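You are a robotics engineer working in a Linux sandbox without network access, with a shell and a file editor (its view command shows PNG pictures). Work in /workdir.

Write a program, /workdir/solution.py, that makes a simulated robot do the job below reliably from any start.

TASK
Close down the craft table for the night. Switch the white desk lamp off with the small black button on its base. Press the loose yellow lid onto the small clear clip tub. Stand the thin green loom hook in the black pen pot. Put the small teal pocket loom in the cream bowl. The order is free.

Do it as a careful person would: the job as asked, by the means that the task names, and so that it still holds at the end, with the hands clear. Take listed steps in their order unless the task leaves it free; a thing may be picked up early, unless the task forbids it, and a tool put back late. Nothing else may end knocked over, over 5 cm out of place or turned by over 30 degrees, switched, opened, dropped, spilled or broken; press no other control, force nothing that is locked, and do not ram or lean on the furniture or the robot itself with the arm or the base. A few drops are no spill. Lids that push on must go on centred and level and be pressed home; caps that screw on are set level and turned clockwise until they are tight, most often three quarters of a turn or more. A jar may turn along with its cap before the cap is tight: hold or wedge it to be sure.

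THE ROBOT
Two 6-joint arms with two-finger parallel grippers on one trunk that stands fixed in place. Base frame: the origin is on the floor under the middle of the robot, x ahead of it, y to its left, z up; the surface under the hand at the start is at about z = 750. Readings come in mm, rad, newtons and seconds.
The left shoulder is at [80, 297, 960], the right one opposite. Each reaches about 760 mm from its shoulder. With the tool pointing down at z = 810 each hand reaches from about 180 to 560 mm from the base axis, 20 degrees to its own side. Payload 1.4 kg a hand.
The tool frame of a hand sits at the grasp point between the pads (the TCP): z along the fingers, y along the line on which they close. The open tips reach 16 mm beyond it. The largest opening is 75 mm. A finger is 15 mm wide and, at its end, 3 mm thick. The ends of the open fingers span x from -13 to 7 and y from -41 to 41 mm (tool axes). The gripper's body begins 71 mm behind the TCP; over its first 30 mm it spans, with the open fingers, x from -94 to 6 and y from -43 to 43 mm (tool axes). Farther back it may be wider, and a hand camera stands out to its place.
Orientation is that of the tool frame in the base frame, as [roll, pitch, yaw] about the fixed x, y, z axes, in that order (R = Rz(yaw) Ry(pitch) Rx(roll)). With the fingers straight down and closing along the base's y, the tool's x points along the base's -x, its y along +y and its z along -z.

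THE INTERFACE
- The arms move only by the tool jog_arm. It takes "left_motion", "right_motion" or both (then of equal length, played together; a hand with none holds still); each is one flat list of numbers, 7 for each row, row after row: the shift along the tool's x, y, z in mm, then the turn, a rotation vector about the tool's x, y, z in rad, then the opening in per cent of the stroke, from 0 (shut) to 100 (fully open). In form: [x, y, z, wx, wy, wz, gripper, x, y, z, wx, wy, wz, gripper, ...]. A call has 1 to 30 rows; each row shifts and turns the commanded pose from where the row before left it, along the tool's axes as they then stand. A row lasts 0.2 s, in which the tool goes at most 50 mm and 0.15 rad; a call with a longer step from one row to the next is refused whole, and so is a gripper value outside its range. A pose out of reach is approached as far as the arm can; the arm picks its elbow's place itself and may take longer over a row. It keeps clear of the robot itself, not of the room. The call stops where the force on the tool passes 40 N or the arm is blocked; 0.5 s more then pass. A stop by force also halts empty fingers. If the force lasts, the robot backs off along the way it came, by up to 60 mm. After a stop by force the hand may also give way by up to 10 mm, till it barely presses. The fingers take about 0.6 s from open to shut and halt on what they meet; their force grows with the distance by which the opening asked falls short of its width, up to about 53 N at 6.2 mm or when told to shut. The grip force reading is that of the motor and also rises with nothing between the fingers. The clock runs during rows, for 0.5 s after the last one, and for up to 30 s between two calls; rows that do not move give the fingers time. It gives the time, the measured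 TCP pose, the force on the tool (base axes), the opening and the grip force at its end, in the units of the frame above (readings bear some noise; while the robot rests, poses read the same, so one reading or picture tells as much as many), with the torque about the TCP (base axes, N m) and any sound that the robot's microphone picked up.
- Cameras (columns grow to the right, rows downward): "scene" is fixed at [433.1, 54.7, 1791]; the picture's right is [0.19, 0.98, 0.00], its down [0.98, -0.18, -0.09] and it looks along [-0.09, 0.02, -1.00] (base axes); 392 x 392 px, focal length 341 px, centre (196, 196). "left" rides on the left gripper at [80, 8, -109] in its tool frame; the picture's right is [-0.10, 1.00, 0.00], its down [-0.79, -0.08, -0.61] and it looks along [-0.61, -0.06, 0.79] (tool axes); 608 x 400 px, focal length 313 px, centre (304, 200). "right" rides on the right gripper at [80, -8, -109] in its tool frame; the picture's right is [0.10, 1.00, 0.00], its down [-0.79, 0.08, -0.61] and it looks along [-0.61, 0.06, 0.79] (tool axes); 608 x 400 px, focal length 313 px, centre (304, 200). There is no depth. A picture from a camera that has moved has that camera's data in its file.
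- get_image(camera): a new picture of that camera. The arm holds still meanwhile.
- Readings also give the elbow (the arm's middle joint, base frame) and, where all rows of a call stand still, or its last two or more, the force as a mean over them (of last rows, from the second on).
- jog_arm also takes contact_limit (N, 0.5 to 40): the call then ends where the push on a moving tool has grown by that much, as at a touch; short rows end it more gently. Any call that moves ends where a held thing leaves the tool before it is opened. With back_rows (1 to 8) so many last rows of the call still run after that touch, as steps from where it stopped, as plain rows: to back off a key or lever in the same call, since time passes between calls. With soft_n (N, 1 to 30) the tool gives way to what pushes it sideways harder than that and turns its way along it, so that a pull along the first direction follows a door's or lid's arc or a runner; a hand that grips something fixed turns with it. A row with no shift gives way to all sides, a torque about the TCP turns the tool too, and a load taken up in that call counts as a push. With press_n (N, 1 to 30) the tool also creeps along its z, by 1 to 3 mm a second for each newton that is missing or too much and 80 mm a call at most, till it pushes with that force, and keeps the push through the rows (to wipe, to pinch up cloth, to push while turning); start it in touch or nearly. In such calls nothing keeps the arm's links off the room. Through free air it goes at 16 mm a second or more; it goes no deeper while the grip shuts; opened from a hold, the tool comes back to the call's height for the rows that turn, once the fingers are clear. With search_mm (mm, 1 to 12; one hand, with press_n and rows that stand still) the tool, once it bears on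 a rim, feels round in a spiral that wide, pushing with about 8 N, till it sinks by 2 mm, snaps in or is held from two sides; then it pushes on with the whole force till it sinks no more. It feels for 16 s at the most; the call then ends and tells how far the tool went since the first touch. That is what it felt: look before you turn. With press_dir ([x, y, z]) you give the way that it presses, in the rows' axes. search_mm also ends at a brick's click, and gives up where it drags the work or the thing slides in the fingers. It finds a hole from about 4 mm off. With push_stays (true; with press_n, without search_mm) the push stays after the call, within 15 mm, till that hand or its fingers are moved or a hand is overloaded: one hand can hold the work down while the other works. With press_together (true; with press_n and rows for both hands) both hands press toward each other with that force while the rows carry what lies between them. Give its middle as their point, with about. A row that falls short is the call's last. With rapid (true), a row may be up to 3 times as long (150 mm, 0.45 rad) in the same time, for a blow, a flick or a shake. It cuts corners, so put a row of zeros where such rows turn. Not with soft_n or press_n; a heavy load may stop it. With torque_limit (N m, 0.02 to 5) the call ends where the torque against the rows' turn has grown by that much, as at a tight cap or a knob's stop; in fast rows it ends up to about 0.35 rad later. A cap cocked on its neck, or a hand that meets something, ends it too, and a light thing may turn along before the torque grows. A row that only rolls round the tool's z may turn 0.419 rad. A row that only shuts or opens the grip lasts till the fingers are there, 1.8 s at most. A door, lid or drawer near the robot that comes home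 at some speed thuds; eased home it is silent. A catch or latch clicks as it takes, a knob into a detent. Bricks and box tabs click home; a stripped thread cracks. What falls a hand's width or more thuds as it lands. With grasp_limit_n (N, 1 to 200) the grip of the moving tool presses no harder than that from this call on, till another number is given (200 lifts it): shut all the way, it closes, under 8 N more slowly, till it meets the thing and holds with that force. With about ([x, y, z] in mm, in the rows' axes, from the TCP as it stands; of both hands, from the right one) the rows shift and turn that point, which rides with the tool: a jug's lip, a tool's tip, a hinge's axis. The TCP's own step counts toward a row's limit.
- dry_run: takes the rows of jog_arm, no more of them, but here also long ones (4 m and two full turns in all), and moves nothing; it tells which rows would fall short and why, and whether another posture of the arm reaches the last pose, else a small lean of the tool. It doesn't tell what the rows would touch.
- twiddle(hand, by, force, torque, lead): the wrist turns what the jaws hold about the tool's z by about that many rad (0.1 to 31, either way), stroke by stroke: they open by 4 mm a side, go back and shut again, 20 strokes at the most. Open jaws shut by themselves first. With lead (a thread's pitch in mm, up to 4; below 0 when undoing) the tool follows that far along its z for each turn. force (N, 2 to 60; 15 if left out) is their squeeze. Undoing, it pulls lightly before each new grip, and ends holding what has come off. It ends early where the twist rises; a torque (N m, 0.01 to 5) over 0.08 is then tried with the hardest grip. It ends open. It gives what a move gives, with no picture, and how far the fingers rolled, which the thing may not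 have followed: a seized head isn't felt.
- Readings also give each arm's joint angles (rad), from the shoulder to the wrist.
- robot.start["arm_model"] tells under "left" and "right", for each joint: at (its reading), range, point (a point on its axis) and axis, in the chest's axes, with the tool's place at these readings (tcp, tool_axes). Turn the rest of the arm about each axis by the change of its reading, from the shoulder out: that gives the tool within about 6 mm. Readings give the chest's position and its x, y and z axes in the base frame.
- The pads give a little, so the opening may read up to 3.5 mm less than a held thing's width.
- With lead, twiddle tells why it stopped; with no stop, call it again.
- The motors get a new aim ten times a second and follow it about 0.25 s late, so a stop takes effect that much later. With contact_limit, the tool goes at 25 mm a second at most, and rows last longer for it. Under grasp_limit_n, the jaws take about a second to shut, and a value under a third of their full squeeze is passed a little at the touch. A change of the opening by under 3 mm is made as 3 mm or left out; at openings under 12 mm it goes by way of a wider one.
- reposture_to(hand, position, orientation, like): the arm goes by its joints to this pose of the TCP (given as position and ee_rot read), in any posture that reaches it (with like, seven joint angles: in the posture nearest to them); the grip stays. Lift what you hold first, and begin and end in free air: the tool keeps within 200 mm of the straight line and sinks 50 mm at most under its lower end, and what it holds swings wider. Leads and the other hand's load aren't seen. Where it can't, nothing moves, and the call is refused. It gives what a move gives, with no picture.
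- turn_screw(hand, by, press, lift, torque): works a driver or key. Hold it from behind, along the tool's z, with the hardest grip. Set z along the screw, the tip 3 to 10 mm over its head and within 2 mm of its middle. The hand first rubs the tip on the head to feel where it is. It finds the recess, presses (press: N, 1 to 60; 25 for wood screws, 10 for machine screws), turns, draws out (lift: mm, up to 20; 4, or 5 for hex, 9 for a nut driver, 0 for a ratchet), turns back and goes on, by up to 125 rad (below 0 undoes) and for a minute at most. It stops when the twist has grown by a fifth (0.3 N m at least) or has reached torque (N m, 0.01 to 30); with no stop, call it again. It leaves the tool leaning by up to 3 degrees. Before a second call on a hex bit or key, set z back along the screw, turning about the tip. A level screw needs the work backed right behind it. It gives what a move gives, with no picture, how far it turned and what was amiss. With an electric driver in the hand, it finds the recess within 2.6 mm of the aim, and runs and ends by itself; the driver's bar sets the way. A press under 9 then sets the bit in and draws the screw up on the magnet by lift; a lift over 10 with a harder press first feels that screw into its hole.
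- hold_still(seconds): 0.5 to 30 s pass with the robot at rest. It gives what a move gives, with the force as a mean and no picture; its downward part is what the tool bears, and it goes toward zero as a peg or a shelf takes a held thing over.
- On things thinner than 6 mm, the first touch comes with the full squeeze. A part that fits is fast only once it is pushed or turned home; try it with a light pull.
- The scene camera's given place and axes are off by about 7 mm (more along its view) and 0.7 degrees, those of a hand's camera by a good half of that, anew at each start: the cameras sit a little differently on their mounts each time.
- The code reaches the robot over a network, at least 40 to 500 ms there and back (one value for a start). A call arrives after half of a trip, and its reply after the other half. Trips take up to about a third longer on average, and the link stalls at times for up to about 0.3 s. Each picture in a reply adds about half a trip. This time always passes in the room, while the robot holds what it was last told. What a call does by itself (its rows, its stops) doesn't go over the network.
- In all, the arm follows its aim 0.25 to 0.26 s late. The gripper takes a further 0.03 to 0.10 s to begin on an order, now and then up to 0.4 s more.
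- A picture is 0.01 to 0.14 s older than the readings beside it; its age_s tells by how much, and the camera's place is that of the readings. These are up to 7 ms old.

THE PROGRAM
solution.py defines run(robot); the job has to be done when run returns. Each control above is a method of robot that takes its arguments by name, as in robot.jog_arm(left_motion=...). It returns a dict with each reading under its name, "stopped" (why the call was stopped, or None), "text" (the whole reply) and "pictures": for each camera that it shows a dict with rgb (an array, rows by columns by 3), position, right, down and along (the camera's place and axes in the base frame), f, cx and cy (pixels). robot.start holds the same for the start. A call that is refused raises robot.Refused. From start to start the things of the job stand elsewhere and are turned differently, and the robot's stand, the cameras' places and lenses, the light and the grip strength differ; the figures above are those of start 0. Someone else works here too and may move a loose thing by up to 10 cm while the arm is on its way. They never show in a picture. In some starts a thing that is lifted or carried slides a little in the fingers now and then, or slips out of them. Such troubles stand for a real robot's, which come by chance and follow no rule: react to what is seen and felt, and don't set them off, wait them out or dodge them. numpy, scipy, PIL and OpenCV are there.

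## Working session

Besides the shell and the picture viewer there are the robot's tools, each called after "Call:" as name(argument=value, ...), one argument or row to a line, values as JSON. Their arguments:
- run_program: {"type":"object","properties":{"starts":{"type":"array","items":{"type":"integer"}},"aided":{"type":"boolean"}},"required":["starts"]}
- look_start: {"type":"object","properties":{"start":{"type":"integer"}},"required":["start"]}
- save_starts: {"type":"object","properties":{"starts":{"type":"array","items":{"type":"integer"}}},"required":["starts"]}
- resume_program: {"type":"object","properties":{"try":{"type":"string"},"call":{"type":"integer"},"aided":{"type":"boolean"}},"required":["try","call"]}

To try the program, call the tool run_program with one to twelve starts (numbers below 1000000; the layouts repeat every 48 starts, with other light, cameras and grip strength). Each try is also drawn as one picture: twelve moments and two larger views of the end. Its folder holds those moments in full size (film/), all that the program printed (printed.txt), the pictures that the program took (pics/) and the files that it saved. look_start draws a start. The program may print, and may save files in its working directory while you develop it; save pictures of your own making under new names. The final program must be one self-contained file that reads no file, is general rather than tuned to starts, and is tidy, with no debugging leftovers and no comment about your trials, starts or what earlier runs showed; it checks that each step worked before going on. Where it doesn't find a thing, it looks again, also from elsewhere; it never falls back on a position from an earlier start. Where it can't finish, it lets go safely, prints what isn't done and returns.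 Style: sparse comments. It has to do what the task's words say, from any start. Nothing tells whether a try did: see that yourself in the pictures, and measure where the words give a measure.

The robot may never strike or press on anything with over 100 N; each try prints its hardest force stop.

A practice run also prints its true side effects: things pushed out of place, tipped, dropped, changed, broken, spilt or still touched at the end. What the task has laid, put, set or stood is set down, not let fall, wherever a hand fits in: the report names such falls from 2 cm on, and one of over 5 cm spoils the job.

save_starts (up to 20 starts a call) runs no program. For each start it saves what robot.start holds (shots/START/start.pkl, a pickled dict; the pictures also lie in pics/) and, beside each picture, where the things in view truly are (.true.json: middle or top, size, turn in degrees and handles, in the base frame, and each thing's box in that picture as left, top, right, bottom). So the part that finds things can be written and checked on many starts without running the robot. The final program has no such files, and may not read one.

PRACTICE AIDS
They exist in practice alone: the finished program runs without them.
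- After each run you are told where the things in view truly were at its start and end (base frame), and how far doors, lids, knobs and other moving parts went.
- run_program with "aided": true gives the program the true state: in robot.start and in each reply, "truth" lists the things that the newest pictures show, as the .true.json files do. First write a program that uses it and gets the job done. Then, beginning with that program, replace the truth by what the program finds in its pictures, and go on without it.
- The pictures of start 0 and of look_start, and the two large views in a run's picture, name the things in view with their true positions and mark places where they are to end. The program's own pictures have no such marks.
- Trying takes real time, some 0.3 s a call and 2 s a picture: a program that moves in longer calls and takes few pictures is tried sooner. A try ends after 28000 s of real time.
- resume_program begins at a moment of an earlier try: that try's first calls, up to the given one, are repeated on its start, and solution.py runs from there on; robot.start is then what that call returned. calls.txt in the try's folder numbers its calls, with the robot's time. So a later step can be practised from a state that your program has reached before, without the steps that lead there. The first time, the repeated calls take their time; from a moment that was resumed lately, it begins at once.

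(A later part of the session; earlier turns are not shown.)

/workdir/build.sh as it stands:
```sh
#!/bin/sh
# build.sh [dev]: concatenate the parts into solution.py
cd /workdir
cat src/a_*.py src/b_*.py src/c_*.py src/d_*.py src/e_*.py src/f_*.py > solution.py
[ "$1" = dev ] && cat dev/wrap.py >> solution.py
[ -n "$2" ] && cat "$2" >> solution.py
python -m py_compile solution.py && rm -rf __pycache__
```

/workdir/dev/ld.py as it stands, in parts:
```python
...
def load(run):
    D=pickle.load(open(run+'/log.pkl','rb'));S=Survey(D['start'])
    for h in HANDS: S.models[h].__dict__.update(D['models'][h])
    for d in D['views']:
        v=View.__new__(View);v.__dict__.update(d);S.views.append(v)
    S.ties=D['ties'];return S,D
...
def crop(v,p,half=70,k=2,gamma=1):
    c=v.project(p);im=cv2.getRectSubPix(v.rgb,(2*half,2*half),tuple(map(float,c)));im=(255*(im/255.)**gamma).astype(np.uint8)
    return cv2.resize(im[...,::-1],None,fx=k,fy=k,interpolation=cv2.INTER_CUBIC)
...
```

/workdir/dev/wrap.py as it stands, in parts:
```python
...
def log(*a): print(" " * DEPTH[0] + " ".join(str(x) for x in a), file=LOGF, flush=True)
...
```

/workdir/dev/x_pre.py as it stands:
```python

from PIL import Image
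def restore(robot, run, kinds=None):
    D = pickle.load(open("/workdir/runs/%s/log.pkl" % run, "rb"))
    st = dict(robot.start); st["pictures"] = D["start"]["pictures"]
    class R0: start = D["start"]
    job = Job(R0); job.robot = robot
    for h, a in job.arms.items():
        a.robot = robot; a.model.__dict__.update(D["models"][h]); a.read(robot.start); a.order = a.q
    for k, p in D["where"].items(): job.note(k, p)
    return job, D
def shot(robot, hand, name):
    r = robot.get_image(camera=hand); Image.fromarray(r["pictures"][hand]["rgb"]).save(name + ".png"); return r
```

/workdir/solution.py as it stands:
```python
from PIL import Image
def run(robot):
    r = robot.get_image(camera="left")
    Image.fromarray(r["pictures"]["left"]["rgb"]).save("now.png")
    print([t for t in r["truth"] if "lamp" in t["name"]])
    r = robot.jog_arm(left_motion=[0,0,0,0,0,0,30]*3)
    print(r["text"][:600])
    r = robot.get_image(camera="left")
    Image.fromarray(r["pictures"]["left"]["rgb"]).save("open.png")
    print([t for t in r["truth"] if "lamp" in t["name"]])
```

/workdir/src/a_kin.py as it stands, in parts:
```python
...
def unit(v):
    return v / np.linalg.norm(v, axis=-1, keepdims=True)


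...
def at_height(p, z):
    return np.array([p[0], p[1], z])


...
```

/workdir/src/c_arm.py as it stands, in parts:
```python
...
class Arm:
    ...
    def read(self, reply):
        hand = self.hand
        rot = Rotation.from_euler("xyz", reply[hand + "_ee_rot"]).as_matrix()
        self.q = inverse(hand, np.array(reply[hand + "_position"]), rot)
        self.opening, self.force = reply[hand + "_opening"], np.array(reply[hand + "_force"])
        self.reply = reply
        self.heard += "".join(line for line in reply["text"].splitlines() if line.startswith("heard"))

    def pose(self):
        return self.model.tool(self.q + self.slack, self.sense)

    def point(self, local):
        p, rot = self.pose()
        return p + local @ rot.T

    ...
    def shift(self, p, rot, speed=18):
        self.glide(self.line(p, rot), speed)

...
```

Call:
resume_program(
  try="018_start27",
  call=49,
  aided=true,
)

```text
start 27: the program ran to its end; ended at 121 s after 3 calls; force stops 0; side effects: desk lamp switch is still touched; picture: runs/019_start27/film.png
truly, at the start (base frame, mm): desk lamp switch middle [770.0, 184.0, 772.0], slid to -0.0 (shut 0.0, open 2.0); clip tub middle [488.0, 369.0, 765.0], turned -146.0 degrees; spare loom hook middle [286.0, 207.0, 753.0], turned -76.0 degrees; pen pot top [276.0, 3.0, 754.0], turned -160.0 degrees; pocket loom middle [396.0, 26.0, 761.0], turned 138.0 degrees; sorting bowl top [377.0, -137.0, 757.0], turned 112.0 degrees; pencil middle [271.0, -29.0, 839.0], turned 81.0 degrees; pen middle [249.0, -6.0, 825.0], turned 22.0 degrees; pen middle [297.0, -16.0, 825.0], turned 136.0 degrees; pencil middle [281.0, 35.0, 839.0], turned -97.0 degrees; pen middle [253.0, 20.0, 825.0], turned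 -40.0 degrees; marker pen middle [292.0, 7.0, 821.0], turned -53.0 degrees; pen pot middle [276.0, 3.0, 799.0], turned -160.0 degrees; sorting bowl middle [377.0, -137.0, 769.0], turned 112.0 degrees; lid middle [590.0, 250.0, 755.0], turned -90.0 degrees
truly, at the end (base frame, mm): desk lamp switch middle [757.0, 190.0, 780.0], slid to -0.0 (shut 0.0, open 2.0); clip tub middle [488.0, 369.0, 765.0], turned -146.0 degrees; pen pot top [276.0, 3.0, 754.0], turned -160.0 degrees; pocket loom middle [396.0, 26.0, 761.0], turned 138.0 degrees; sorting bowl top [377.0, -137.0, 757.0], turned 112.0 degrees; desk lamp middle [745.0, 301.0, 974.0], turned -146.0 degrees; desk lamp cord middle [958.0, 190.0, 806.0]; desk lamp plug middle [1038.0, 250.0, 880.0], turned -90.0 degrees; kitchen scale middle [350.0, -550.0, 759.0], turned -90.0 degrees; kitchen scale tare button middle [264.0, -605.0, 769.0], slid to -0.0 (shut 0.0, open 2.0); sorting bowl middle [377.0, -137.0, 769.0], turned 112.0 degrees; pencil middle [271.0, -29.0, 839.0], turned 81.0 degrees; peg loom middle [710.0, -183.0, 761.0], turned 81.0 degrees; pen middle [297.0, -16.0, 825.0], turned 136.0 degrees; flame loom bracelet middle [778.0, -184.0, 756.0]; pen middle [249.0, -6.0, 825.0], turned 22.0 degrees
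truly, parts that move: desk lamp switch slides from 0 (shut) to 2 (open) mm: -0 at the start, -0 to 0.6 on the way, -0 at the end; kitchen scale tare button slides from 0 (shut) to 2 (open) mm: -0 at the start, -0 to -0 on the way, -0 at the end
[{'name': 'desk lamp switch', 'centre': [757.0, 191.0, 781.0], 'handles': [[757.0, 191.0, 784.0]], 'moves': 'slides', 'axis': [0.06, -0.14, -0.99], 'now': -0.0, 'shut_open': [0.0, 2.0]}, {'name': 'desk lamp', 'centre': [743.0, 305.0, 973.0], 'size': [170.0, 374.0, 456.0], 'yaw': -146.0, 'tilt': 9, 'foot_top_z': [717.0, 1228.0]}, {'name': 'desk lamp cord', 'centre': [959.0, 191.0, 807.0], 'corners': [[1027.0, 250.0, 850.0], [1027.0, 250.0, 850.0], [885.0, 145.0, 778.0], [894.0, 137.0, 783.0]], 'top_z': 850.0}, {'name': 'desk lamp plug', 'centre': [1038.0, 250.0, 880.0], 'size': [36.0, 40.0, 43.0], 'yaw': -90.0, 'tilt': 90, 'foot_top_z': [860.0, 900.0]}]
time_s: 119.9
left_position: [757.3, 194.5, 786.9]
left_ee_rot: [-2.025, 0.03, -1.716]
left_force: [2.5, -0.6, 0.1]
left_mean force: [1.82, -0.52, -0.41]
left_ft_torque: [0.05, 0.02, 0.0]
left_opening: 22.0
left_grip_force: 0.1
left_joint angles: [0.077, 1.319, 0.0, 1.044, -0.339, 1.522, 1.513]
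left_elbow: [335.2, 279.0, 1026.1]
right_position: [231.9, -348.1, 988.5]
right_ee_rot: [-3.142, -0.103, 2.765]
right_force: [0.9, 1.1, 0.7]
right_mean force: [1.37, -0.19, 0.33]
right_ft_torque: [-0.04, 0.01, -0.07]
right_opening: 75.0
right_grip_force: 0.0
right_joint angles: [-0.3, -0.096, 0.0, 1.908
[{'name': 'desk lamp switch', 'centre': [757.0, 190.0, 780.0], 'handles': [[757.0, 190.0, 783.0]], 'moves': 'slides', 'axis': [0.05, -0.12, -0.99], 'now': -0.0, 'shut_open': [0.0, 2.0]}, {'name': 'desk lamp', 'centre': [745.0, 301.0, 974.0], 'size': [170.0, 374.0, 456.0], 'yaw': -146.0, 'tilt': 8, 'foot_top_z': [721.0, 1226.0]}, {'name': 'desk lamp cord', 'centre': [958.0, 190.0, 806.0], 'corners': [[1027.0, 250.0, 850.0], [1027.0, 250.0, 850.0], [886.0, 145.0, 775.0], [895.0, 137.0, 780.0]], 'top_z': 850.0}, {'name': 'desk lamp plug', 'centre': [1038.0, 250.0, 880.0], 'size': [36.0, 40.0, 43.0], 'yaw': -90.0, 'tilt': 90, 'foot_top_z': [860.0, 900.0]}]
```

```bash
cd /workdir; python -c "
from PIL import Image
import numpy as np
ims=[np.array(Image.open('runs/019_start27/%s.png'%n).crop((230,110,410,270)).resize((720,640),Image.BICUBIC)) for n in ('now','open')]
Image.fromarray((255*(np.hstack(ims)/255.)**.55).astype(np.uint8)).save('dev/m.png')"
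```

```text
(no output)
```

View /workdir/dev/m.png

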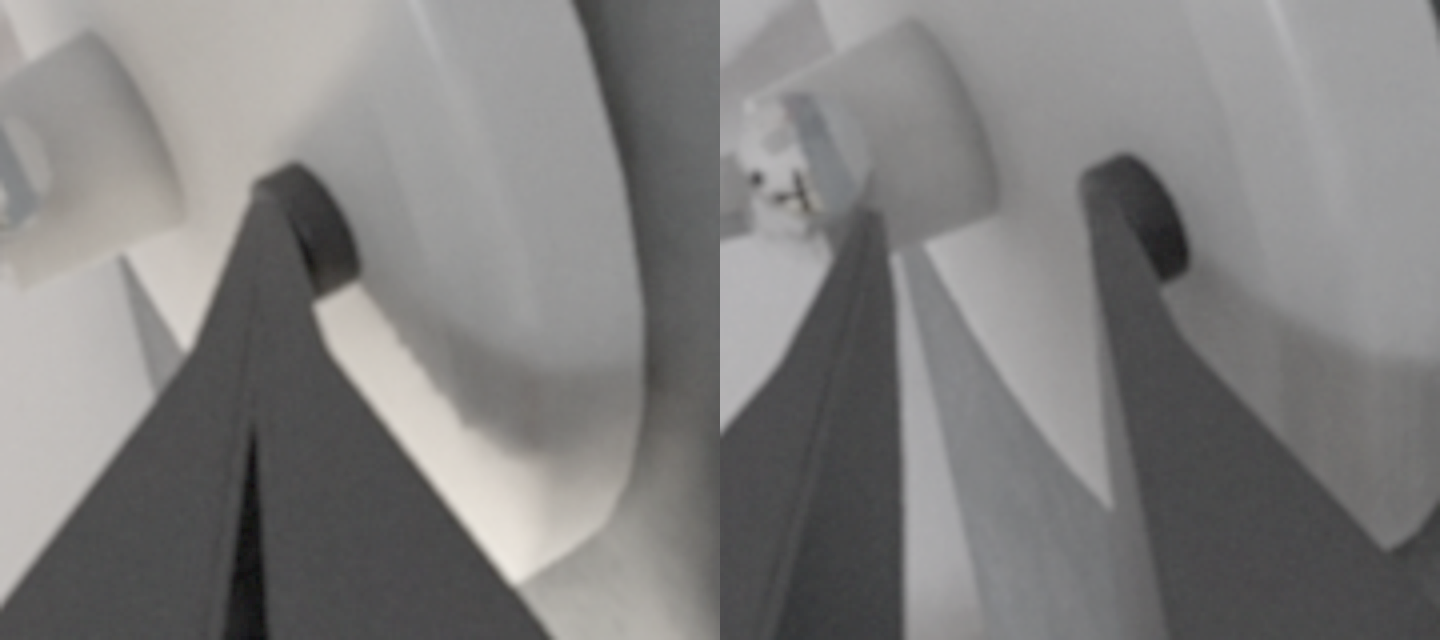

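```bash
cd /workdir; cat > dev/x_s.py <<'E'
def tell(job, arm, tag):
    r = job.robot.get_image(camera=arm.hand); T = {t["name"]: t for t in r["truth"]}
    b = T.get("desk lamp switch", {})
    print(tag, np.round(arm.point(np.array([0, 2.97, 15.7])), 1), "lag", np.round(1e3 * (arm.order - arm.q)).astype(int), b.get("centre"), b.get("axis"), b.get("now"), arm.heard); arm.heard = ""
def run(robot):
    job, D = restore(robot, "018_start27"); arm = job.arms["left"]; arm.grip = 0.0
    p, rot = arm.pose(); back = -unit(at_height(rot[:, 2], 0))
    arm.drag = np.sign([-1, 1, 1, -1, 0, 0]) * 1.0; arm.order = arm.q + np.array([-1, 14, 3, -2, 0, 0]) * 1e-3
    tell(job, arm, "start")
    for d in 4, 8, 12, 16, 22:
        arm.shift(p + d * back, rot, 3); tell(job, arm, "back %d" % d)
E
cat dev/x_pre.py dev/x_s.py > /tmp/x.py; ./build.sh no /tmp/x.py
```

```text
(no output)
```

Call:
resume_program(
  try="018_start27",
  call=48,
  aided=true,
)

```text
start 27: the program crashed; ended at 115 s after 0 calls; force stops 0; side effects: desk lamp switch is still touched; picture: runs/020_start27/film.png
truly, at the start (base frame, mm): desk lamp switch middle [770.0, 184.0, 772.0], slid to -0.0 (shut 0.0, open 2.0); clip tub middle [488.0, 369.0, 765.0], turned -146.0 degrees; spare loom hook middle [286.0, 207.0, 753.0], turned -76.0 degrees; pen pot top [276.0, 3.0, 754.0], turned -160.0 degrees; pocket loom middle [396.0, 26.0, 761.0], turned 138.0 degrees; sorting bowl top [377.0, -137.0, 757.0], turned 112.0 degrees; pencil middle [271.0, -29.0, 839.0], turned 81.0 degrees; pen middle [249.0, -6.0, 825.0], turned 22.0 degrees; pen middle [297.0, -16.0, 825.0], turned 136.0 degrees; pencil middle [281.0, 35.0, 839.0], turned -97.0 degrees; pen middle [253.0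, 20.0, 825.0], turned -40.0 degrees; marker pen middle [292.0, 7.0, 821.0], turned -53.0 degrees; pen pot middle [276.0, 3.0, 799.0], turned -160.0 degrees; sorting bowl middle [377.0, -137.0, 769.0], turned 112.0 degrees; lid middle [590.0, 250.0, 755.0], turned -90.0 degrees
truly, at the end (base frame, mm): desk lamp switch middle [770.0, 184.0, 772.0], slid to -0.0 (shut 0.0, open 2.0); clip tub middle [488.0, 369.0, 765.0], turned -146.0 degrees; spare loom hook middle [286.0, 207.0, 753.0], turned -76.0 degrees; pen pot top [276.0, 3.0, 754.0], turned -160.0 degrees; pocket loom middle [396.0, 26.0, 761.0], turned 138.0 degrees; sorting bowl top [377.0, -137.0, 757.0], turned 112.0 degrees; desk lamp middle [764.0, 269.0, 978.0], turned -143.0 degrees; lid middle [590.0, 250.0, 755.0], turned -90.0 degrees; desk lamp cord middle [967.0, 191.0, 794.0]; kitchen scale middle [350.0, -550.0, 759.0], turned -90.0 degrees; kitchen scale tare button middle [264.0, -605.0, 769.0], slid to -0.0 (shut 0.0, open 2.0); sorting bowl middle [377.0, -137.0, 769.0], turned 112.0 degrees; pencil middle [271.0, -29.0, 839.0], turned 81.0 degrees; peg loom middle [710.0, -183.0, 761.0], turned 81.0 degrees; flame loom bracelet middle [778.0, -184.0, 756.0]; pen middle [297.0, -16.0, 825.0], turned 136.0 degrees
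truly, parts that move: desk lamp switch slides from 0 (shut) to 2 (open) mm: -0 at the start, -0 to 0.6 on the way, -0 at the end; kitchen scale tare button slides from 0 (shut) to 2 (open) mm: -0 at the start, -0 to -0 on the way, -0 at the end
Traceback (most recent call last):
  File "solution.py", line 1701, in run
    job, D = restore(robot, "018_start27"); arm = job.arms["left"]; arm.grip = 0.0
             ~~~~~~~^^^^^^^^^^^^^^^^^^^^^^
  File "solution.py", line 1686, in restore
    D = pickle.load(open("/workdir/runs/%s/log.pkl" % run, "rb"))
        ^^^^^^
NameError: name 'pickle' is not defined. Did you forget to import 'pickle'?
```

```bash
cd /workdir; sed -i 's/^from PIL import Image/from PIL import Image\nimport pickle/' dev/x_pre.py; cat dev/x_pre.py dev/x_s.py > /tmp/x.py; ./build.sh no /tmp/x.py; python - <<'E'
exec(open('dev/ld.py').read()); exec(open('dev/x_pre.py').read())
D=pickle.load(open('runs/018_start27/log.pkl','rb'))
class R: start=D['start']
j,D=restore(R,'018_start27'); print(j.where.keys())
E
```

```text
dict_keys(['pot', 'lamp', 'bowl', 'tub', 'lid', 'loom', 'hook'])
```

Call:
resume_program(
  try="018_start27",
  call=48,
  aided=true,
)

```text
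start 27: the program ran to its end; ended at 126 s after 11 calls; force stops 0; side effects: desk lamp was pushed out of place; desk lamp switch is still touched; picture: runs/021_start27/film.png
truly, at the start (base frame, mm): desk lamp switch middle [770.0, 184.0, 772.0], slid to -0.0 (shut 0.0, open 2.0); clip tub middle [488.0, 369.0, 765.0], turned -146.0 degrees; spare loom hook middle [286.0, 207.0, 753.0], turned -76.0 degrees; pen pot top [276.0, 3.0, 754.0], turned -160.0 degrees; pocket loom middle [396.0, 26.0, 761.0], turned 138.0 degrees; sorting bowl top [377.0, -137.0, 757.0], turned 112.0 degrees; pencil middle [271.0, -29.0, 839.0], turned 81.0 degrees; pen middle [249.0, -6.0, 825.0], turned 22.0 degrees; pen middle [297.0, -16.0, 825.0], turned 136.0 degrees; pencil middle [281.0, 35.0, 839.0], turned -97.0 degrees; pen middle [253.0, 20.0, 825.0], turned -40.0 degrees; marker pen middle [292.0, 7.0, 821.0], turned -53.0 degrees; pen pot middle [276.0, 3.0, 799.0], turned -160.0 degrees; sorting bowl middle [377.0, -137.0, 769.0], turned 112.0 degrees; lid middle [590.0, 250.0, 755.0], turned -90.0 degrees
truly, at the end (base frame, mm): desk lamp switch middle [756.0, 191.0, 783.0], slid to 0.3 (shut 0.0, open 2.0); clip tub middle [488.0, 369.0, 765.0], turned -146.0 degrees; spare loom hook middle [286.0, 207.0, 753.0], turned -76.0 degrees; pen pot top [276.0, 3.0, 754.0], turned -160.0 degrees; pocket loom middle [396.0, 26.0, 761.0], turned 138.0 degrees; sorting bowl top [377.0, -137.0, 757.0], turned 112.0 degrees; desk lamp middle [721.0, 314.0, 966.0], turned -147.0 degrees; desk lamp cord middle [956.0, 189.0, 819.0]; desk lamp plug middle [1038.0, 250.0, 880.0], turned -90.0 degrees; kitchen scale middle [350.0, -550.0, 759.0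], turned -90.0 degrees; kitchen scale tare button middle [264.0, -605.0, 769.0], slid to -0.0 (shut 0.0, open 2.0); sorting bowl middle [377.0, -137.0, 769.0], turned 112.0 degrees; pencil middle [271.0, -29.0, 839.0], turned 81.0 degrees; peg loom middle [710.0, -183.0, 761.0], turned 81.0 degrees; pen middle [297.0, -16.0, 825.0], turned 136.0 degrees; pen middle [249.0, -6.0, 825.0], turned 22.0 degrees
truly, parts that move: desk lamp switch slides from 0 (shut) to 2 (open) mm: -0 at the start, -0 to 0.6 on the way, 0.3 at the end; kitchen scale tare button slides from 0 (shut) to 2 (open) mm: -0 at the start, -0 to -0 on the way, -0 at the end
start [790.9 187.8 772.7] lag [-1 14  3 -2  0  0] [770.0, 184.0, 772.0] [0.0, 0.0, -1.0] -0.0 
back 4 [788.5 189.1 772.8] lag [ -4 -16   7  -7  -3  -1] [769.0, 184.0, 772.0] [0.0, 0.0, -1.0] -0.0 heard: click
back 8 [785.2 189.7 774. ] lag [ -4 -16   7  -7  -6   4] [766.0, 184.0, 773.0] [0.02, -0.02, -1.0] -0.0 
back 12 [781.5 191.2 778.2] lag [ -4 -16   7  -7  -6  -4] [763.0, 187.0, 777.0] [0.03, -0.08, -1.0] -0.0 
back 16 [778.4 191.8 781. ] lag [ -4 -16   6  -7  -6   4] [761.0, 189.0, 780.0] [0.05, -0.13, -0.99] -0.0 
back 22 [773.1 192.3 783.6] lag [ -4 -16   6  -7  -6  -4] [756.0, 191.0, 782.0] [0.18, -0.19, -0.96] 0.6
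```

```bash
cd /workdir; ls; ls runs 2>/dev/null | tail -30; cat build.sh; wc -l src/*; cat src/f_job.py
```

```text
build.sh
dev
pics
runs
shots
solution.py
src
start0
013_start6
013_start8
013_start9
014_start8
015_start11
015_start12
015_start17
015_start18
015_start19
015_start7
016_start12
017_start13
017_start14
017_start15
017_start16
017_start20
017_start21
017_start23
017_start24
018_start25
018_start26
018_start27
018_start28
018_start29
018_start31
018_start33
018_start35
019_start27
020_start27
021_start27
#!/bin/sh
# build.sh [dev]: concatenate the parts into solution.py
cd /workdir
cat src/a_*.py src/b_*.py src/c_*.py src/d_*.py src/e_*.py src/f_*.py > solution.py
[ "$1" = dev ] && cat dev/wrap.py >> solution.py
[ -n "$2" ] && cat "$2" >> solution.py
python -m py_compile solution.py && rm -rf __pycache__
  144 src/a_kin.py
  321 src/b_calib.py
  279 src/c_arm.py
  283 src/d_see.py
  189 src/e_plan.py
  466 src/f_job.py
 1682 total

# ---------------------------------------------------------------- the job

# Poses for a sweep over the table: distance from the shoulder, swing, tilt, lean and roll in degrees.
SWEEP = [(200, -5, -6, 0, 0), (250, -8, 8, 12, 35), (330, -5, 32, 0, -20), (370, -35, 35, -12, 0),
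         (330, -38, 12, 12, -35), (270, -42, -3, 0, 35), (290, -62, 3, -10, 0)]
# Height and distance for a close look; radius and top as an obstacle.
THINGS = {"pot": (860, 250, 41, 897), "lamp": (765, 300, 86, 772), "bowl": (780, 270, 53, 788),
          "tub": (775, 200, 33, 782), "lid": (755, 220, 34, 761), "loom": (755, 220, 36, 774),
          "hook": (753, 310, 5, 757)}
SQUEEZE = {"lid": 22, "loom": 28, "hook": 200}


class Lookout:
    """Takes the pictures and keeps track of where the things are."""

    def __init__(self, robot):
        self.robot, self.survey = robot, Survey(robot.start)
        self.arms = {hand: Arm(robot, hand, self.survey.models[hand]) for hand in HANDS}
        self.room, self.where, self.hints = Room(self.arms), {}, {}
        self.overview, self.lit = [], None

    def stance(self, arm, radius, swing, tilt=0, lean=0, roll=0):
        swing, lean, roll = SIDE[arm.hand] * DEG * np.array([swing, lean, roll])
        p = at_height(shoulder(arm.hand) + radius * heading(swing), 985)
        return arm.joints(p, aim(swing, tilt * DEG) @ turn(0, lean) @ turn(2, roll))

    def park(self, arm):
        goal = self.stance(arm, 200, 18)
        if norm(goal - arm.q) > 0.15:
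            self.room.travel(arm, goal)

    def go(self, arm, q):
        other = self.arms[OTHER[arm.hand]]
        if not len(other.load):
            self.park(other)
        self.room.travel(arm, q)

    def picture(self, arm, reply=None):
        reply = reply or self.robot.get_image(camera=arm.hand)
        view, other = View(reply["pictures"][arm.hand], arm.hand, arm.q, arm.sense), self.arms[OTHER[arm.hand]]
        view.place, view.axes = arm.model.camera(arm.q + arm.slack, arm.sense)
        for part in arm.outline():
            view.hide(part, 4)
        if len(other.load):
            return view
        view.hide_balls(other.balls(other.q))
        self.survey.add(view)
        arm.slack = view.slack
        return view

    def sweep(self, offset=0):
        views = []
        for arm in self.arms.values():
            if len(self.arms[OTHER[arm.hand]].load):
                continue
            for radius, swing, *rest in SWEEP:
                q = self.stance(arm, radius, swing + offset, *rest)
                if self.room.clearance(arm, q[None], ["arm"])[0] > 10:
                    self.go(arm, q)
                    views.append(self.picture(arm))
        return views

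    def survey_scene(self):
        for arm in self.arms.values():
            self.park(arm)
        return View(self.robot.get_image(camera="scene")["pictures"]["scene"])

    def begin(self):
        views = [self.picture(arm, self.robot.start) for arm in self.arms.values()] + self.sweep()
        for hand in HANDS:
            self.survey.find_fingers(hand)
        self.survey.retie()
        self.overview, self.lit = views, self.survey_scene()
        for kind in THINGS:
            self.hints[kind] = hints(self.masked(views, kind), kind)
            for near in self.hints[kind][:1]:
                pose = measure(self.masked(views, kind), kind, near)
                self.note(kind, np.r_[near, 0] if pose is None and kind in ("tub", "bowl", "lid", "loom") else pose)

    def masked(self, views, kind):
        """Copies of the pictures in which the pot's pens and a held thing don't count."""
        views = [copy.copy(view) for view in views]
        for view in views:
            view.free = view.free.copy()
            arm = self.arms[view.hand]
            if kind in HUES and "pot" in self.where:
                pot = np.r_[circle(42, TABLE, 12), circle(50, PENCIL_TOP + 3, 12)] + at_height(self.where["pot"], 0)
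                if ((pot - view.place) @ view.axes[:, 2]).min() > 10:
                    view.hide(pot, 2)
            if len(arm.load):
                view.hide_balls(placed(arm.load, *arm.model.tool(view.q + view.slack, view.sense)))
        return views

    def note(self, kind, pose):
        if pose is None:
            return
        room, (_, _, radius, top) = self.room, THINGS[kind]
        self.where[kind], self.hints[kind] = pose, [middle(kind, pose), *self.hints.get(kind, [])[1:]]
        spots = [middle(kind, pose)]
        if kind == "hook":
            spots = pose[:2] + np.arange(0, HOOK_LENGTH + 1, 16)[:, None] * heading(pose[2])[:2]
        room.posts[kind] = np.array([[*spot, radius, top] for spot in spots])
        room.boxes.pop("any " + kind, None)
        if kind == "pot":
            room.parts[kind], room.balls["pencils"] = pen_balls(pose), pencil_balls(pose)
            room.posts["pot wall"] = np.array([[*pose[:2], 42, 850]])
        elif kind == "bowl":
            room.parts[kind] = np.c_[np.r_[circle(50, 783, 40), circle(44, 772, 30)] + at_height(pose, 0), np.full(70, 4.0)]
        elif kind == "lamp":
            room.balls["shade"], room.posts["chest"] = lamp_balls(pose), chest_posts(pose)

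    def look(self, kind, near, apart=(), further=1.0):
        """A picture of a place, by the arm that holds something or else by the one that sees it best."""
        def dislike(rays):
            slope = np.arccos(-rays[:, 2]) - 0.3 * bool(apart)
            return slope ** 2 + sum(3 * np.maximum(0, 0.55 - norm(rays - unit(target - view.place))) for view in apart)

        target = at_height(near, THINGS[kind][0])
        own = ["arm", kind, *["pot wall", "pencils"] * (kind == "pot")]
        arms = [arm for arm in self.arms.values() if len(arm.load)] or self.arms.values()
        options = [(*self.room.vantage(arm, target, further * THINGS[kind][1], own, dislike), arm) for arm in arms]
        _, q, arm = min(options, key=lambda option: option[0] + norm(target - shoulder(option[2].hand)) / 1000)
        if q is None:
            return []
        arm.grip = arm.grip if len(arm.load) else 100.0
        self.go(arm, q)
        return [self.picture(arm)]

    def inspect(self, kind, near):
        views = self.look(kind, near) if kind == "pot" else []
        for _ in range(2):
            views += self.look(kind, near, views)
            pose = measure(self.masked(views, kind), kind, near) if views else None
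            if pose is not None:
                self.hints[kind] = []
                self.note(kind, pose)
                return True
        return False

    def find(self, kind):
        """Fix a thing's place from close by. Where it is not there, search around it and then the whole table."""
        last = self.hints[kind][:1]
        for search in range(4):
            if search == 1 and last:
                if kind == "pot":
                    self.room.posts[kind] = np.array([[*last[0], 150, PENCIL_TOP]])
                views = [view for angle in YAWS[::6] for view in self.look(kind, last[0] + 60 * heading(angle)[:2], (), 1.3)]
                self.hints[kind] = hints(self.masked(views, kind), kind, around(last[0], 200)) if views else []
            elif search:
                self.hints[kind] = hints(self.masked(self.sweep(24 - 10 * search), kind), kind)
            if any(self.inspect(kind, near) for near in self.hints[kind][:3]):
                return
        raise Trouble(f"the {kind} was not found")

    def free_spots(self, kind):
        """Middles of bare parts of the table with room for a thing, the nearest first."""
        box = np.array([170, -420, 640, 480])
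        bare = sum(view.grain(box)[1].astype(int) for view in self.overview) > 0
        bare = cv2.morphologyEx(bare.astype(np.uint8), cv2.MORPH_CLOSE, np.ones((15, 15), np.uint8))
        for name, posts in self.room.posts.items():
            for x, y, radius, _ in posts:
                cv2.circle(bare, (int(x - box[0]), int(y - box[1])), int(radius) + 10, 0, -1) if name != kind else None
        room = cv2.distanceTransform(np.pad(bare, 1), cv2.DIST_L2, 3)[1:-1:35, 1:-1:35]
        spots = np.argwhere(room > (72 if kind == "hook" else 52))[:, ::-1] * 35 + box[:2]
        spots = spots[np.argsort(norm(spots - [380, 0]) + norm(spots - self.where[kind][:2]) / 2)][:24]
        return np.c_[spots, np.full(len(spots), TABLE)]


class Job(Lookout):
    """The four steps, and the checks of their results."""

    def __init__(self, robot):
        super().__init__(robot)
        self.planner = Planner(self.room, self.where)
        self.held, self.snapped = None, False

    def reach(self, arm, p, rot):
        q = arm.joints(p, rot)
        if not in_range(q):
            raise Trouble("a pose is out of reach")
        self.go(arm, q)

    def rise(self, arm, height):
        """Lift the tool, drawing it in where it cannot go straight up."""
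        p, rot = arm.pose()
        ways = [p + height * UP + back * unit(at_height(shoulder(arm.hand) - p, 0)) for back in (0, 15, 40)]
        arm.shift(next((way for way in ways if in_range(arm.joints(way, rot), 0.02)), p), rot, 14)

    def check_grip(self, arm, hold):
        if not max(hold.width - 4.5, 2) < arm.opening < hold.width + 4:
            raise Trouble(f"the {hold.kind} is not in the fingers as it should be")

    def pick(self, arm, hold, choice):
        kind, before = hold.kind, self.where[hold.kind]
        p, rot = hold.tool(*(part[choice] for part in lying(hold, before)[:2]))
        arm.grip = 100 * hold.opening / STROKE
        self.reach(arm, p + 12 * UP - 55 * rot[:, 2], rot)
        pose = measure(self.masked([self.picture(arm)], kind), kind, before, before)
        if pose is None:
            raise Trouble(f"the {kind} is not where it was")
        twist = {"lid": 0, "loom": wrap(2 * (pose[2] - before[2])) / 2, "hook": wrap(pose[2] - before[2])}[kind]
        self.note(kind, pose)
        if norm(pose[:2] - before[:2]) > 12 or abs(twist) > 8 * DEG:
            raise Trouble(f"the {kind} has been moved")
        origin = [part[choice] for part in lying(hold, np.r_[pose[:2], before[2] + twist])[:2]]
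        p, rot = hold.tool(*origin)
        arm.shift(p + 15 * UP, rot)
        arm.settle(p + 15 * UP, rot, 1.5)
        arm.shift(p + 3 * UP, rot, 6)
        if arm.lower(p, rot) > 3:
            raise Trouble(f"the fingers did not get down beside the {kind}")
        arm.set_grip(0, grasp_limit_n=SQUEEZE[kind])
        self.check_grip(arm, hold)
        hold.shut_at(arm.pose()[0], *origin)
        self.held, arm.load = (arm, hold, *origin), hold.load()
        del self.room.posts[kind]
        self.rise(arm, 42)
        self.check_grip(arm, hold)

    def let_go(self, arm, hold):
        arm.set_grip(hold.width + 12)
        self.held, arm.load = None, EMPTY
        self.rise(arm, 55)

    def set_down(self, arm, hold, p, axes):
        """Lay a held thing on the table."""
        pose = np.r_[p[:2], bearing(axes[:, 0])]
        hold.slide(np.zeros(3), np.zeros(3))
        p, rot = hold.tool(p, axes)
        self.reach(arm, p + 42 * UP, rot)
        arm.shift(p + 12 * UP, rot, 10)
        arm.lower(p, rot)
        self.let_go(arm, hold)
        self.note(hold.kind, pose)

    def fetch(self, kind):
        """Pick a thing up so that it can be put in its place, moving it on the table first if need be."""
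        for moves in range(3):
            self.find(kind)
            arm, hold, choice, stop = self.planner.fetch(kind, self.free_spots(kind) if moves < 2 else None)
            self.pick(arm, hold, choice)
            if stop is None:
                break
            self.set_down(arm, hold, *stop)
        return arm, hold

    def see_hold(self, arm, hold, view):
        """Correct the hold where the lid or the loom has slid between the fingers; tell by how much."""
        def shape(x):
            return arm.point((SHAPES[hold.kind] @ exp_rot(x[3:]).T + x[:3] - p) @ rot)

        self.check_grip(arm, hold)
        (p, rot), before = hold.as_picked, hold.p
        closing = np.abs(rot[:, 1])
        for patch in coloured(view, hold.kind):
            fit = fit_outline(view, patch, shape, np.zeros(6), np.r_[8 - 7 * closing, 0.01 + 0.15 * closing])
            if fit:
                slid = norm(view.project(shape(fit[0])) - view.project(shape(np.zeros(6)))).max() > 5
                hold.slide(slid * fit[0][:3], slid * fit[0][3:])
                arm.load, self.fit = hold.load(), (fit[0][:3], np.degrees(fit[0][4]), norm(view.project(shape(fit[0])) - view.project(shape(np.zeros(6)))).max())
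                return norm(hold.p - before)
        raise Trouble(f"the {hold.kind} sits badly in the fingers")

    def home_pose(self, arm, hold, like=None):
        cost, p, rot = self.planner.at_home(arm, hold, like)
        if cost == np.inf:
            raise Trouble(f"the {hold.kind} cannot be brought to its place as it is held")
        return p, rot

    def bring(self, arm, hold):
        """Carry the lid or the loom to where one picture shows both it and its place; give the tool's goal."""
        home = Planner.HOME[hold.kind]
        for _ in range(3):
            p, rot = self.home_pose(arm, hold)
            spots = p - np.array([[50, 0, 36], [42, 0, 75], [28, 0, 110], [0, 0, 100]])[int(home == "bowl"):] @ rot.T
            spots[:, 2] = np.maximum(spots[:, 2], p[2] + 36)
            clear = self.room.clearance(arm, arm.joints(spots, rot), ["arm"]) > 10
            self.reach(arm, spots[clear][0] if clear.any() else p + 45 * UP, rot)
            view, before = self.picture(arm), self.where[home]
            self.see_hold(arm, hold, view)
            pose = measure(self.masked([view], home), home, before)
            self.note(home, pose)
            if pose is None:
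                self.find(home)
            elif norm(pose[:2] - before[:2]) < 10:
                return self.home_pose(arm, hold, rot)
        raise Trouble(f"the {home} cannot be made out")

    def close_tub(self):
        self.find("tub")
        arm, hold = self.fetch("lid")
        for _ in range(3):
            p, rot = self.bring(arm, hold)
            arm.shift(p + 22 * UP, rot, 12)
            if self.see_hold(arm, hold, self.picture(arm)) > 1:
                p, rot = self.home_pose(arm, hold, rot)
            arm.shift(p + 11 * UP, rot, 5)
            arm.settle(p + 11 * UP, rot, 0.8)
            height = arm.lower(p - 4 * UP, rot) - 4
            self.check_grip(arm, hold)
            forces = (5, 10, 16, 22, 27) if -3 < height < 9 else ()
            if arm.press(-hold.p @ hold.rot, forces, "snap", LID_SEAT - 12):
                self.snapped = True
                return self.let_go(arm, hold)
            self.rise(arm, 30)
        raise Trouble("the lid did not snap on")

    def tub_is_closed(self):
        if not self.snapped:
            return False
        views = self.look("tub", self.where["tub"])
        pose = consensus([seen for view in views for seen in spot_flat(view, "lid", LID_SEAT)], np.pi)
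        self.snapped = pose is not None
        self.note("tub", pose)
        return self.snapped

    def stow_loom(self):
        self.find("bowl")
        arm, hold = self.fetch("loom")
        p, rot = self.bring(arm, hold)
        arm.shift(p + 40 * UP, rot)
        arm.shift(p + 10 * UP, rot, 8)
        if arm.lower(p - 2 * UP, rot) > 14:
            raise Trouble("the loom did not get down into the bowl")
        self.let_go(arm, hold)

    def loom_is_stowed(self):
        views = self.look("bowl", self.where["bowl"])
        bowl = measure(views, "bowl", self.where["bowl"]) if views else None
        for patch in coloured(views[0], "loom") if bowl is not None else []:
            spots = views[0].on_plane(np.argwhere(patch)[:, ::-1], BOWL_FLOOR + 8)
            if len(spots) > 300 and np.percentile(norm(spots[:, :2] - bowl[:2]), 98) < 52:
                return True
        return False

    def check_hook(self, arm, hold):
        """Let the other hand's camera see how the hook hangs; tell whether the pot is still below it."""
        other, (p, rot) = self.arms[OTHER[arm.hand]], arm.pose()
        _, q = self.room.vantage(other, at_height(self.where["pot"], 960), 380, ["pot", "pencils", "arm"],
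                                 lambda rays: 3 * (1 - np.abs(rays @ rot[:, 1])))
        if q is None:
            return True
        other.grip = 100.0
        self.room.travel(other, q)
        view = self.picture(other)
        self.park(other)
        axes = rot @ hold.as_picked[1].T
        pinch = np.array([hold.along, 0, HOOK_RADIUS])
        at = p + axes @ (pinch - hold.as_picked[0])
        for ends, _ in rods(view, p, rot[:, 1]):
            way = unit(ends[norm(ends - at).argmax()] - ends[norm(ends - at).argmin()]) @ axes
            if norm(ends - at).min() < 30 and abs(way[1]) < 0.2:
                twist = np.array([0, -np.arctan2(way[2], way[0]), 0])
                self.fit = np.degrees(twist), norm(ends - at)
                twist *= norm(twist) > 2.5 * DEG
                hold.slide(pinch - exp_rot(twist) @ pinch, twist)
                arm.load = hold.load()
        marks = np.c_[self.where["pot"][2:].reshape(3, 2), [MARKER_TOP - 3, PENCIL_TOP - 4, PENCIL_TOP - 4]]
        red = sample(cv2.dilate(reddish(view), np.ones((9, 9), np.uint8)), view.project(marks)) > 0.6
        return (red | ~view.sees(marks)).sum() >= 2

    def stand_hook(self):
        self.find("pot")
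        arm, hold = self.fetch("hook")
        for _ in range(3):
            p, rot = self.home_pose(arm, hold)
            self.reach(arm, p + 180 * UP if in_range(arm.joints(p + 180 * UP, rot)) else p + 145 * UP, rot)
            self.check_grip(arm, hold)
            if self.check_hook(arm, hold):
                break
            self.find("pot")
        p, rot = self.home_pose(arm, hold, rot)
        arm.shift(p + 145 * UP, rot)
        arm.settle(p + 145 * UP, rot, 1.8)
        self.check_grip(arm, hold)
        arm.shift(p + 12 * UP, rot, 10)
        if arm.lower(p, rot) > 25:
            raise Trouble("the hook did not get down into the pot")
        self.let_go(arm, hold)

    def hook_is_in_pot(self):
        pot, views = self.where["pot"], []
        for _ in range(3):
            views += self.look("pot", pot, views)
            for view in self.masked(views[-1:], "pot"):
                view.hide_balls(pencil_balls(pot, POT_FLOOR) + [0, 0, 0, 1])
                inside = np.r_[circle(36, 845, 16), circle(52, 885, 16)] + at_height(pot, 0)
                pixels = np.argwhere(hued(view, "hook") > 110)[:, ::-1]
                self.fit = (beyond(pixels, view.project(inside)) < 0).sum() if len(pixels) else 0
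                if self.fit > 25:
                    return True
        return False

    def switch_off(self):
        self.find("lamp")
        arm, p, rot, point = self.planner.poke(at_height(self.where["lamp"], BUTTON_TOP), ["lamp"])
        arm.grip = 0.0
        hover = p + 12 * UP - 55 * rot[:, 2]
        self.reach(arm, hover, rot)
        button = measure_button(self.picture(arm), self.where["lamp"])
        if button is None:
            raise Trouble("the lamp's button cannot be made out")
        # The soft wrist draws the tip back a little as it presses.
        p = at_height(button + 2.5 * rot[:, 2], BUTTON_TOP) - rot @ point
        arm.shift(p + 12 * UP, rot, 12)
        arm.settle(p + 10 * UP, rot, 1.5)
        arm.lower(p + 1.5 * UP, rot)
        arm.press(point, 0.3 * 1.3 ** np.arange(14), "click", BUTTON_TOP - 8)
        # A fingertip that has sunk into the button comes free along its own length.
        arm.shift(arm.pose()[0] + 8 * UP - 20 * rot[:, 2], rot, 6)
        arm.shift(hover, rot)

    def lamp_is_off(self):
        """Whether the pool of light on the table has gone since the start."""
        view, pose = self.survey_scene(), self.where.get("lamp")
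        if pose is None:
            return False
        ratio = (blur(view.rgb.mean(axis=2), 2) + 5) / (blur(self.lit.rgb.mean(axis=2), 2) + 5)
        pool = np.concatenate([circle(radius, TABLE) for radius in (40, 80, 120, 160)]) + [-180, 100, 0]
        pool = at_height(middle("lamp", pose), 0) + pool @ turn(2, pose[2]).T
        seen = sample(ratio, view.project(pool))[view.sees(pool)]
        self.fit = np.percentile(seen, [10, 25, 50, 75]), np.percentile(ratio, [5, 25, 50, 75]), len(seen)
        return len(seen) > 0 and np.percentile(seen, 25) < 0.85 * np.percentile(ratio, 75)

    def recover(self):
        """Free the hands after a step went wrong; what is still held goes back to where it lay."""
        if self.held:
            arm, hold, *origin = self.held
            self.rise(arm, 150 if hold.kind == "hook" and 860 < arm.pose()[0][2] < 1020 else 40)
            if arm.opening > 2:
                self.set_down(arm, hold, *origin)
            self.hints[hold.kind] = [arm.pose()[0][:2], *self.hints[hold.kind]]
            self.held, arm.load = None, EMPTY
        for arm in self.arms.values():
            if arm.pose()[0][2] < 810:
                arm.set_grip(arm.opening + 10)
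                self.rise(arm, 55)

    def attempt(self, step, check):
        try:
            try:
                step()
            except Trouble as trouble:
                print(f"Once more, since {trouble}.")
                self.recover()
            return check()
        except Trouble as trouble:
            print(f"Once more, since {trouble}.")
            return False


def run(robot):
    job = Job(robot)
    steps = {"the lamp is not off": (job.switch_off, job.lamp_is_off),
             "the lid is not on the tub": (job.close_tub, job.tub_is_closed),
             "the loom is not in the bowl": (job.stow_loom, job.loom_is_stowed),
             "the hook is not in the pot": (job.stand_hook, job.hook_is_in_pot)}
    job.begin()
    for _ in range(2):
        for name, (step, check) in list(steps.items()):
            if any(job.attempt(step, check) for _ in range(3)):
                del steps[name]
    for arm in job.arms.values():
        job.park(arm)
    print("Not done: " + "; ".join(steps) if steps else "All done.")
```

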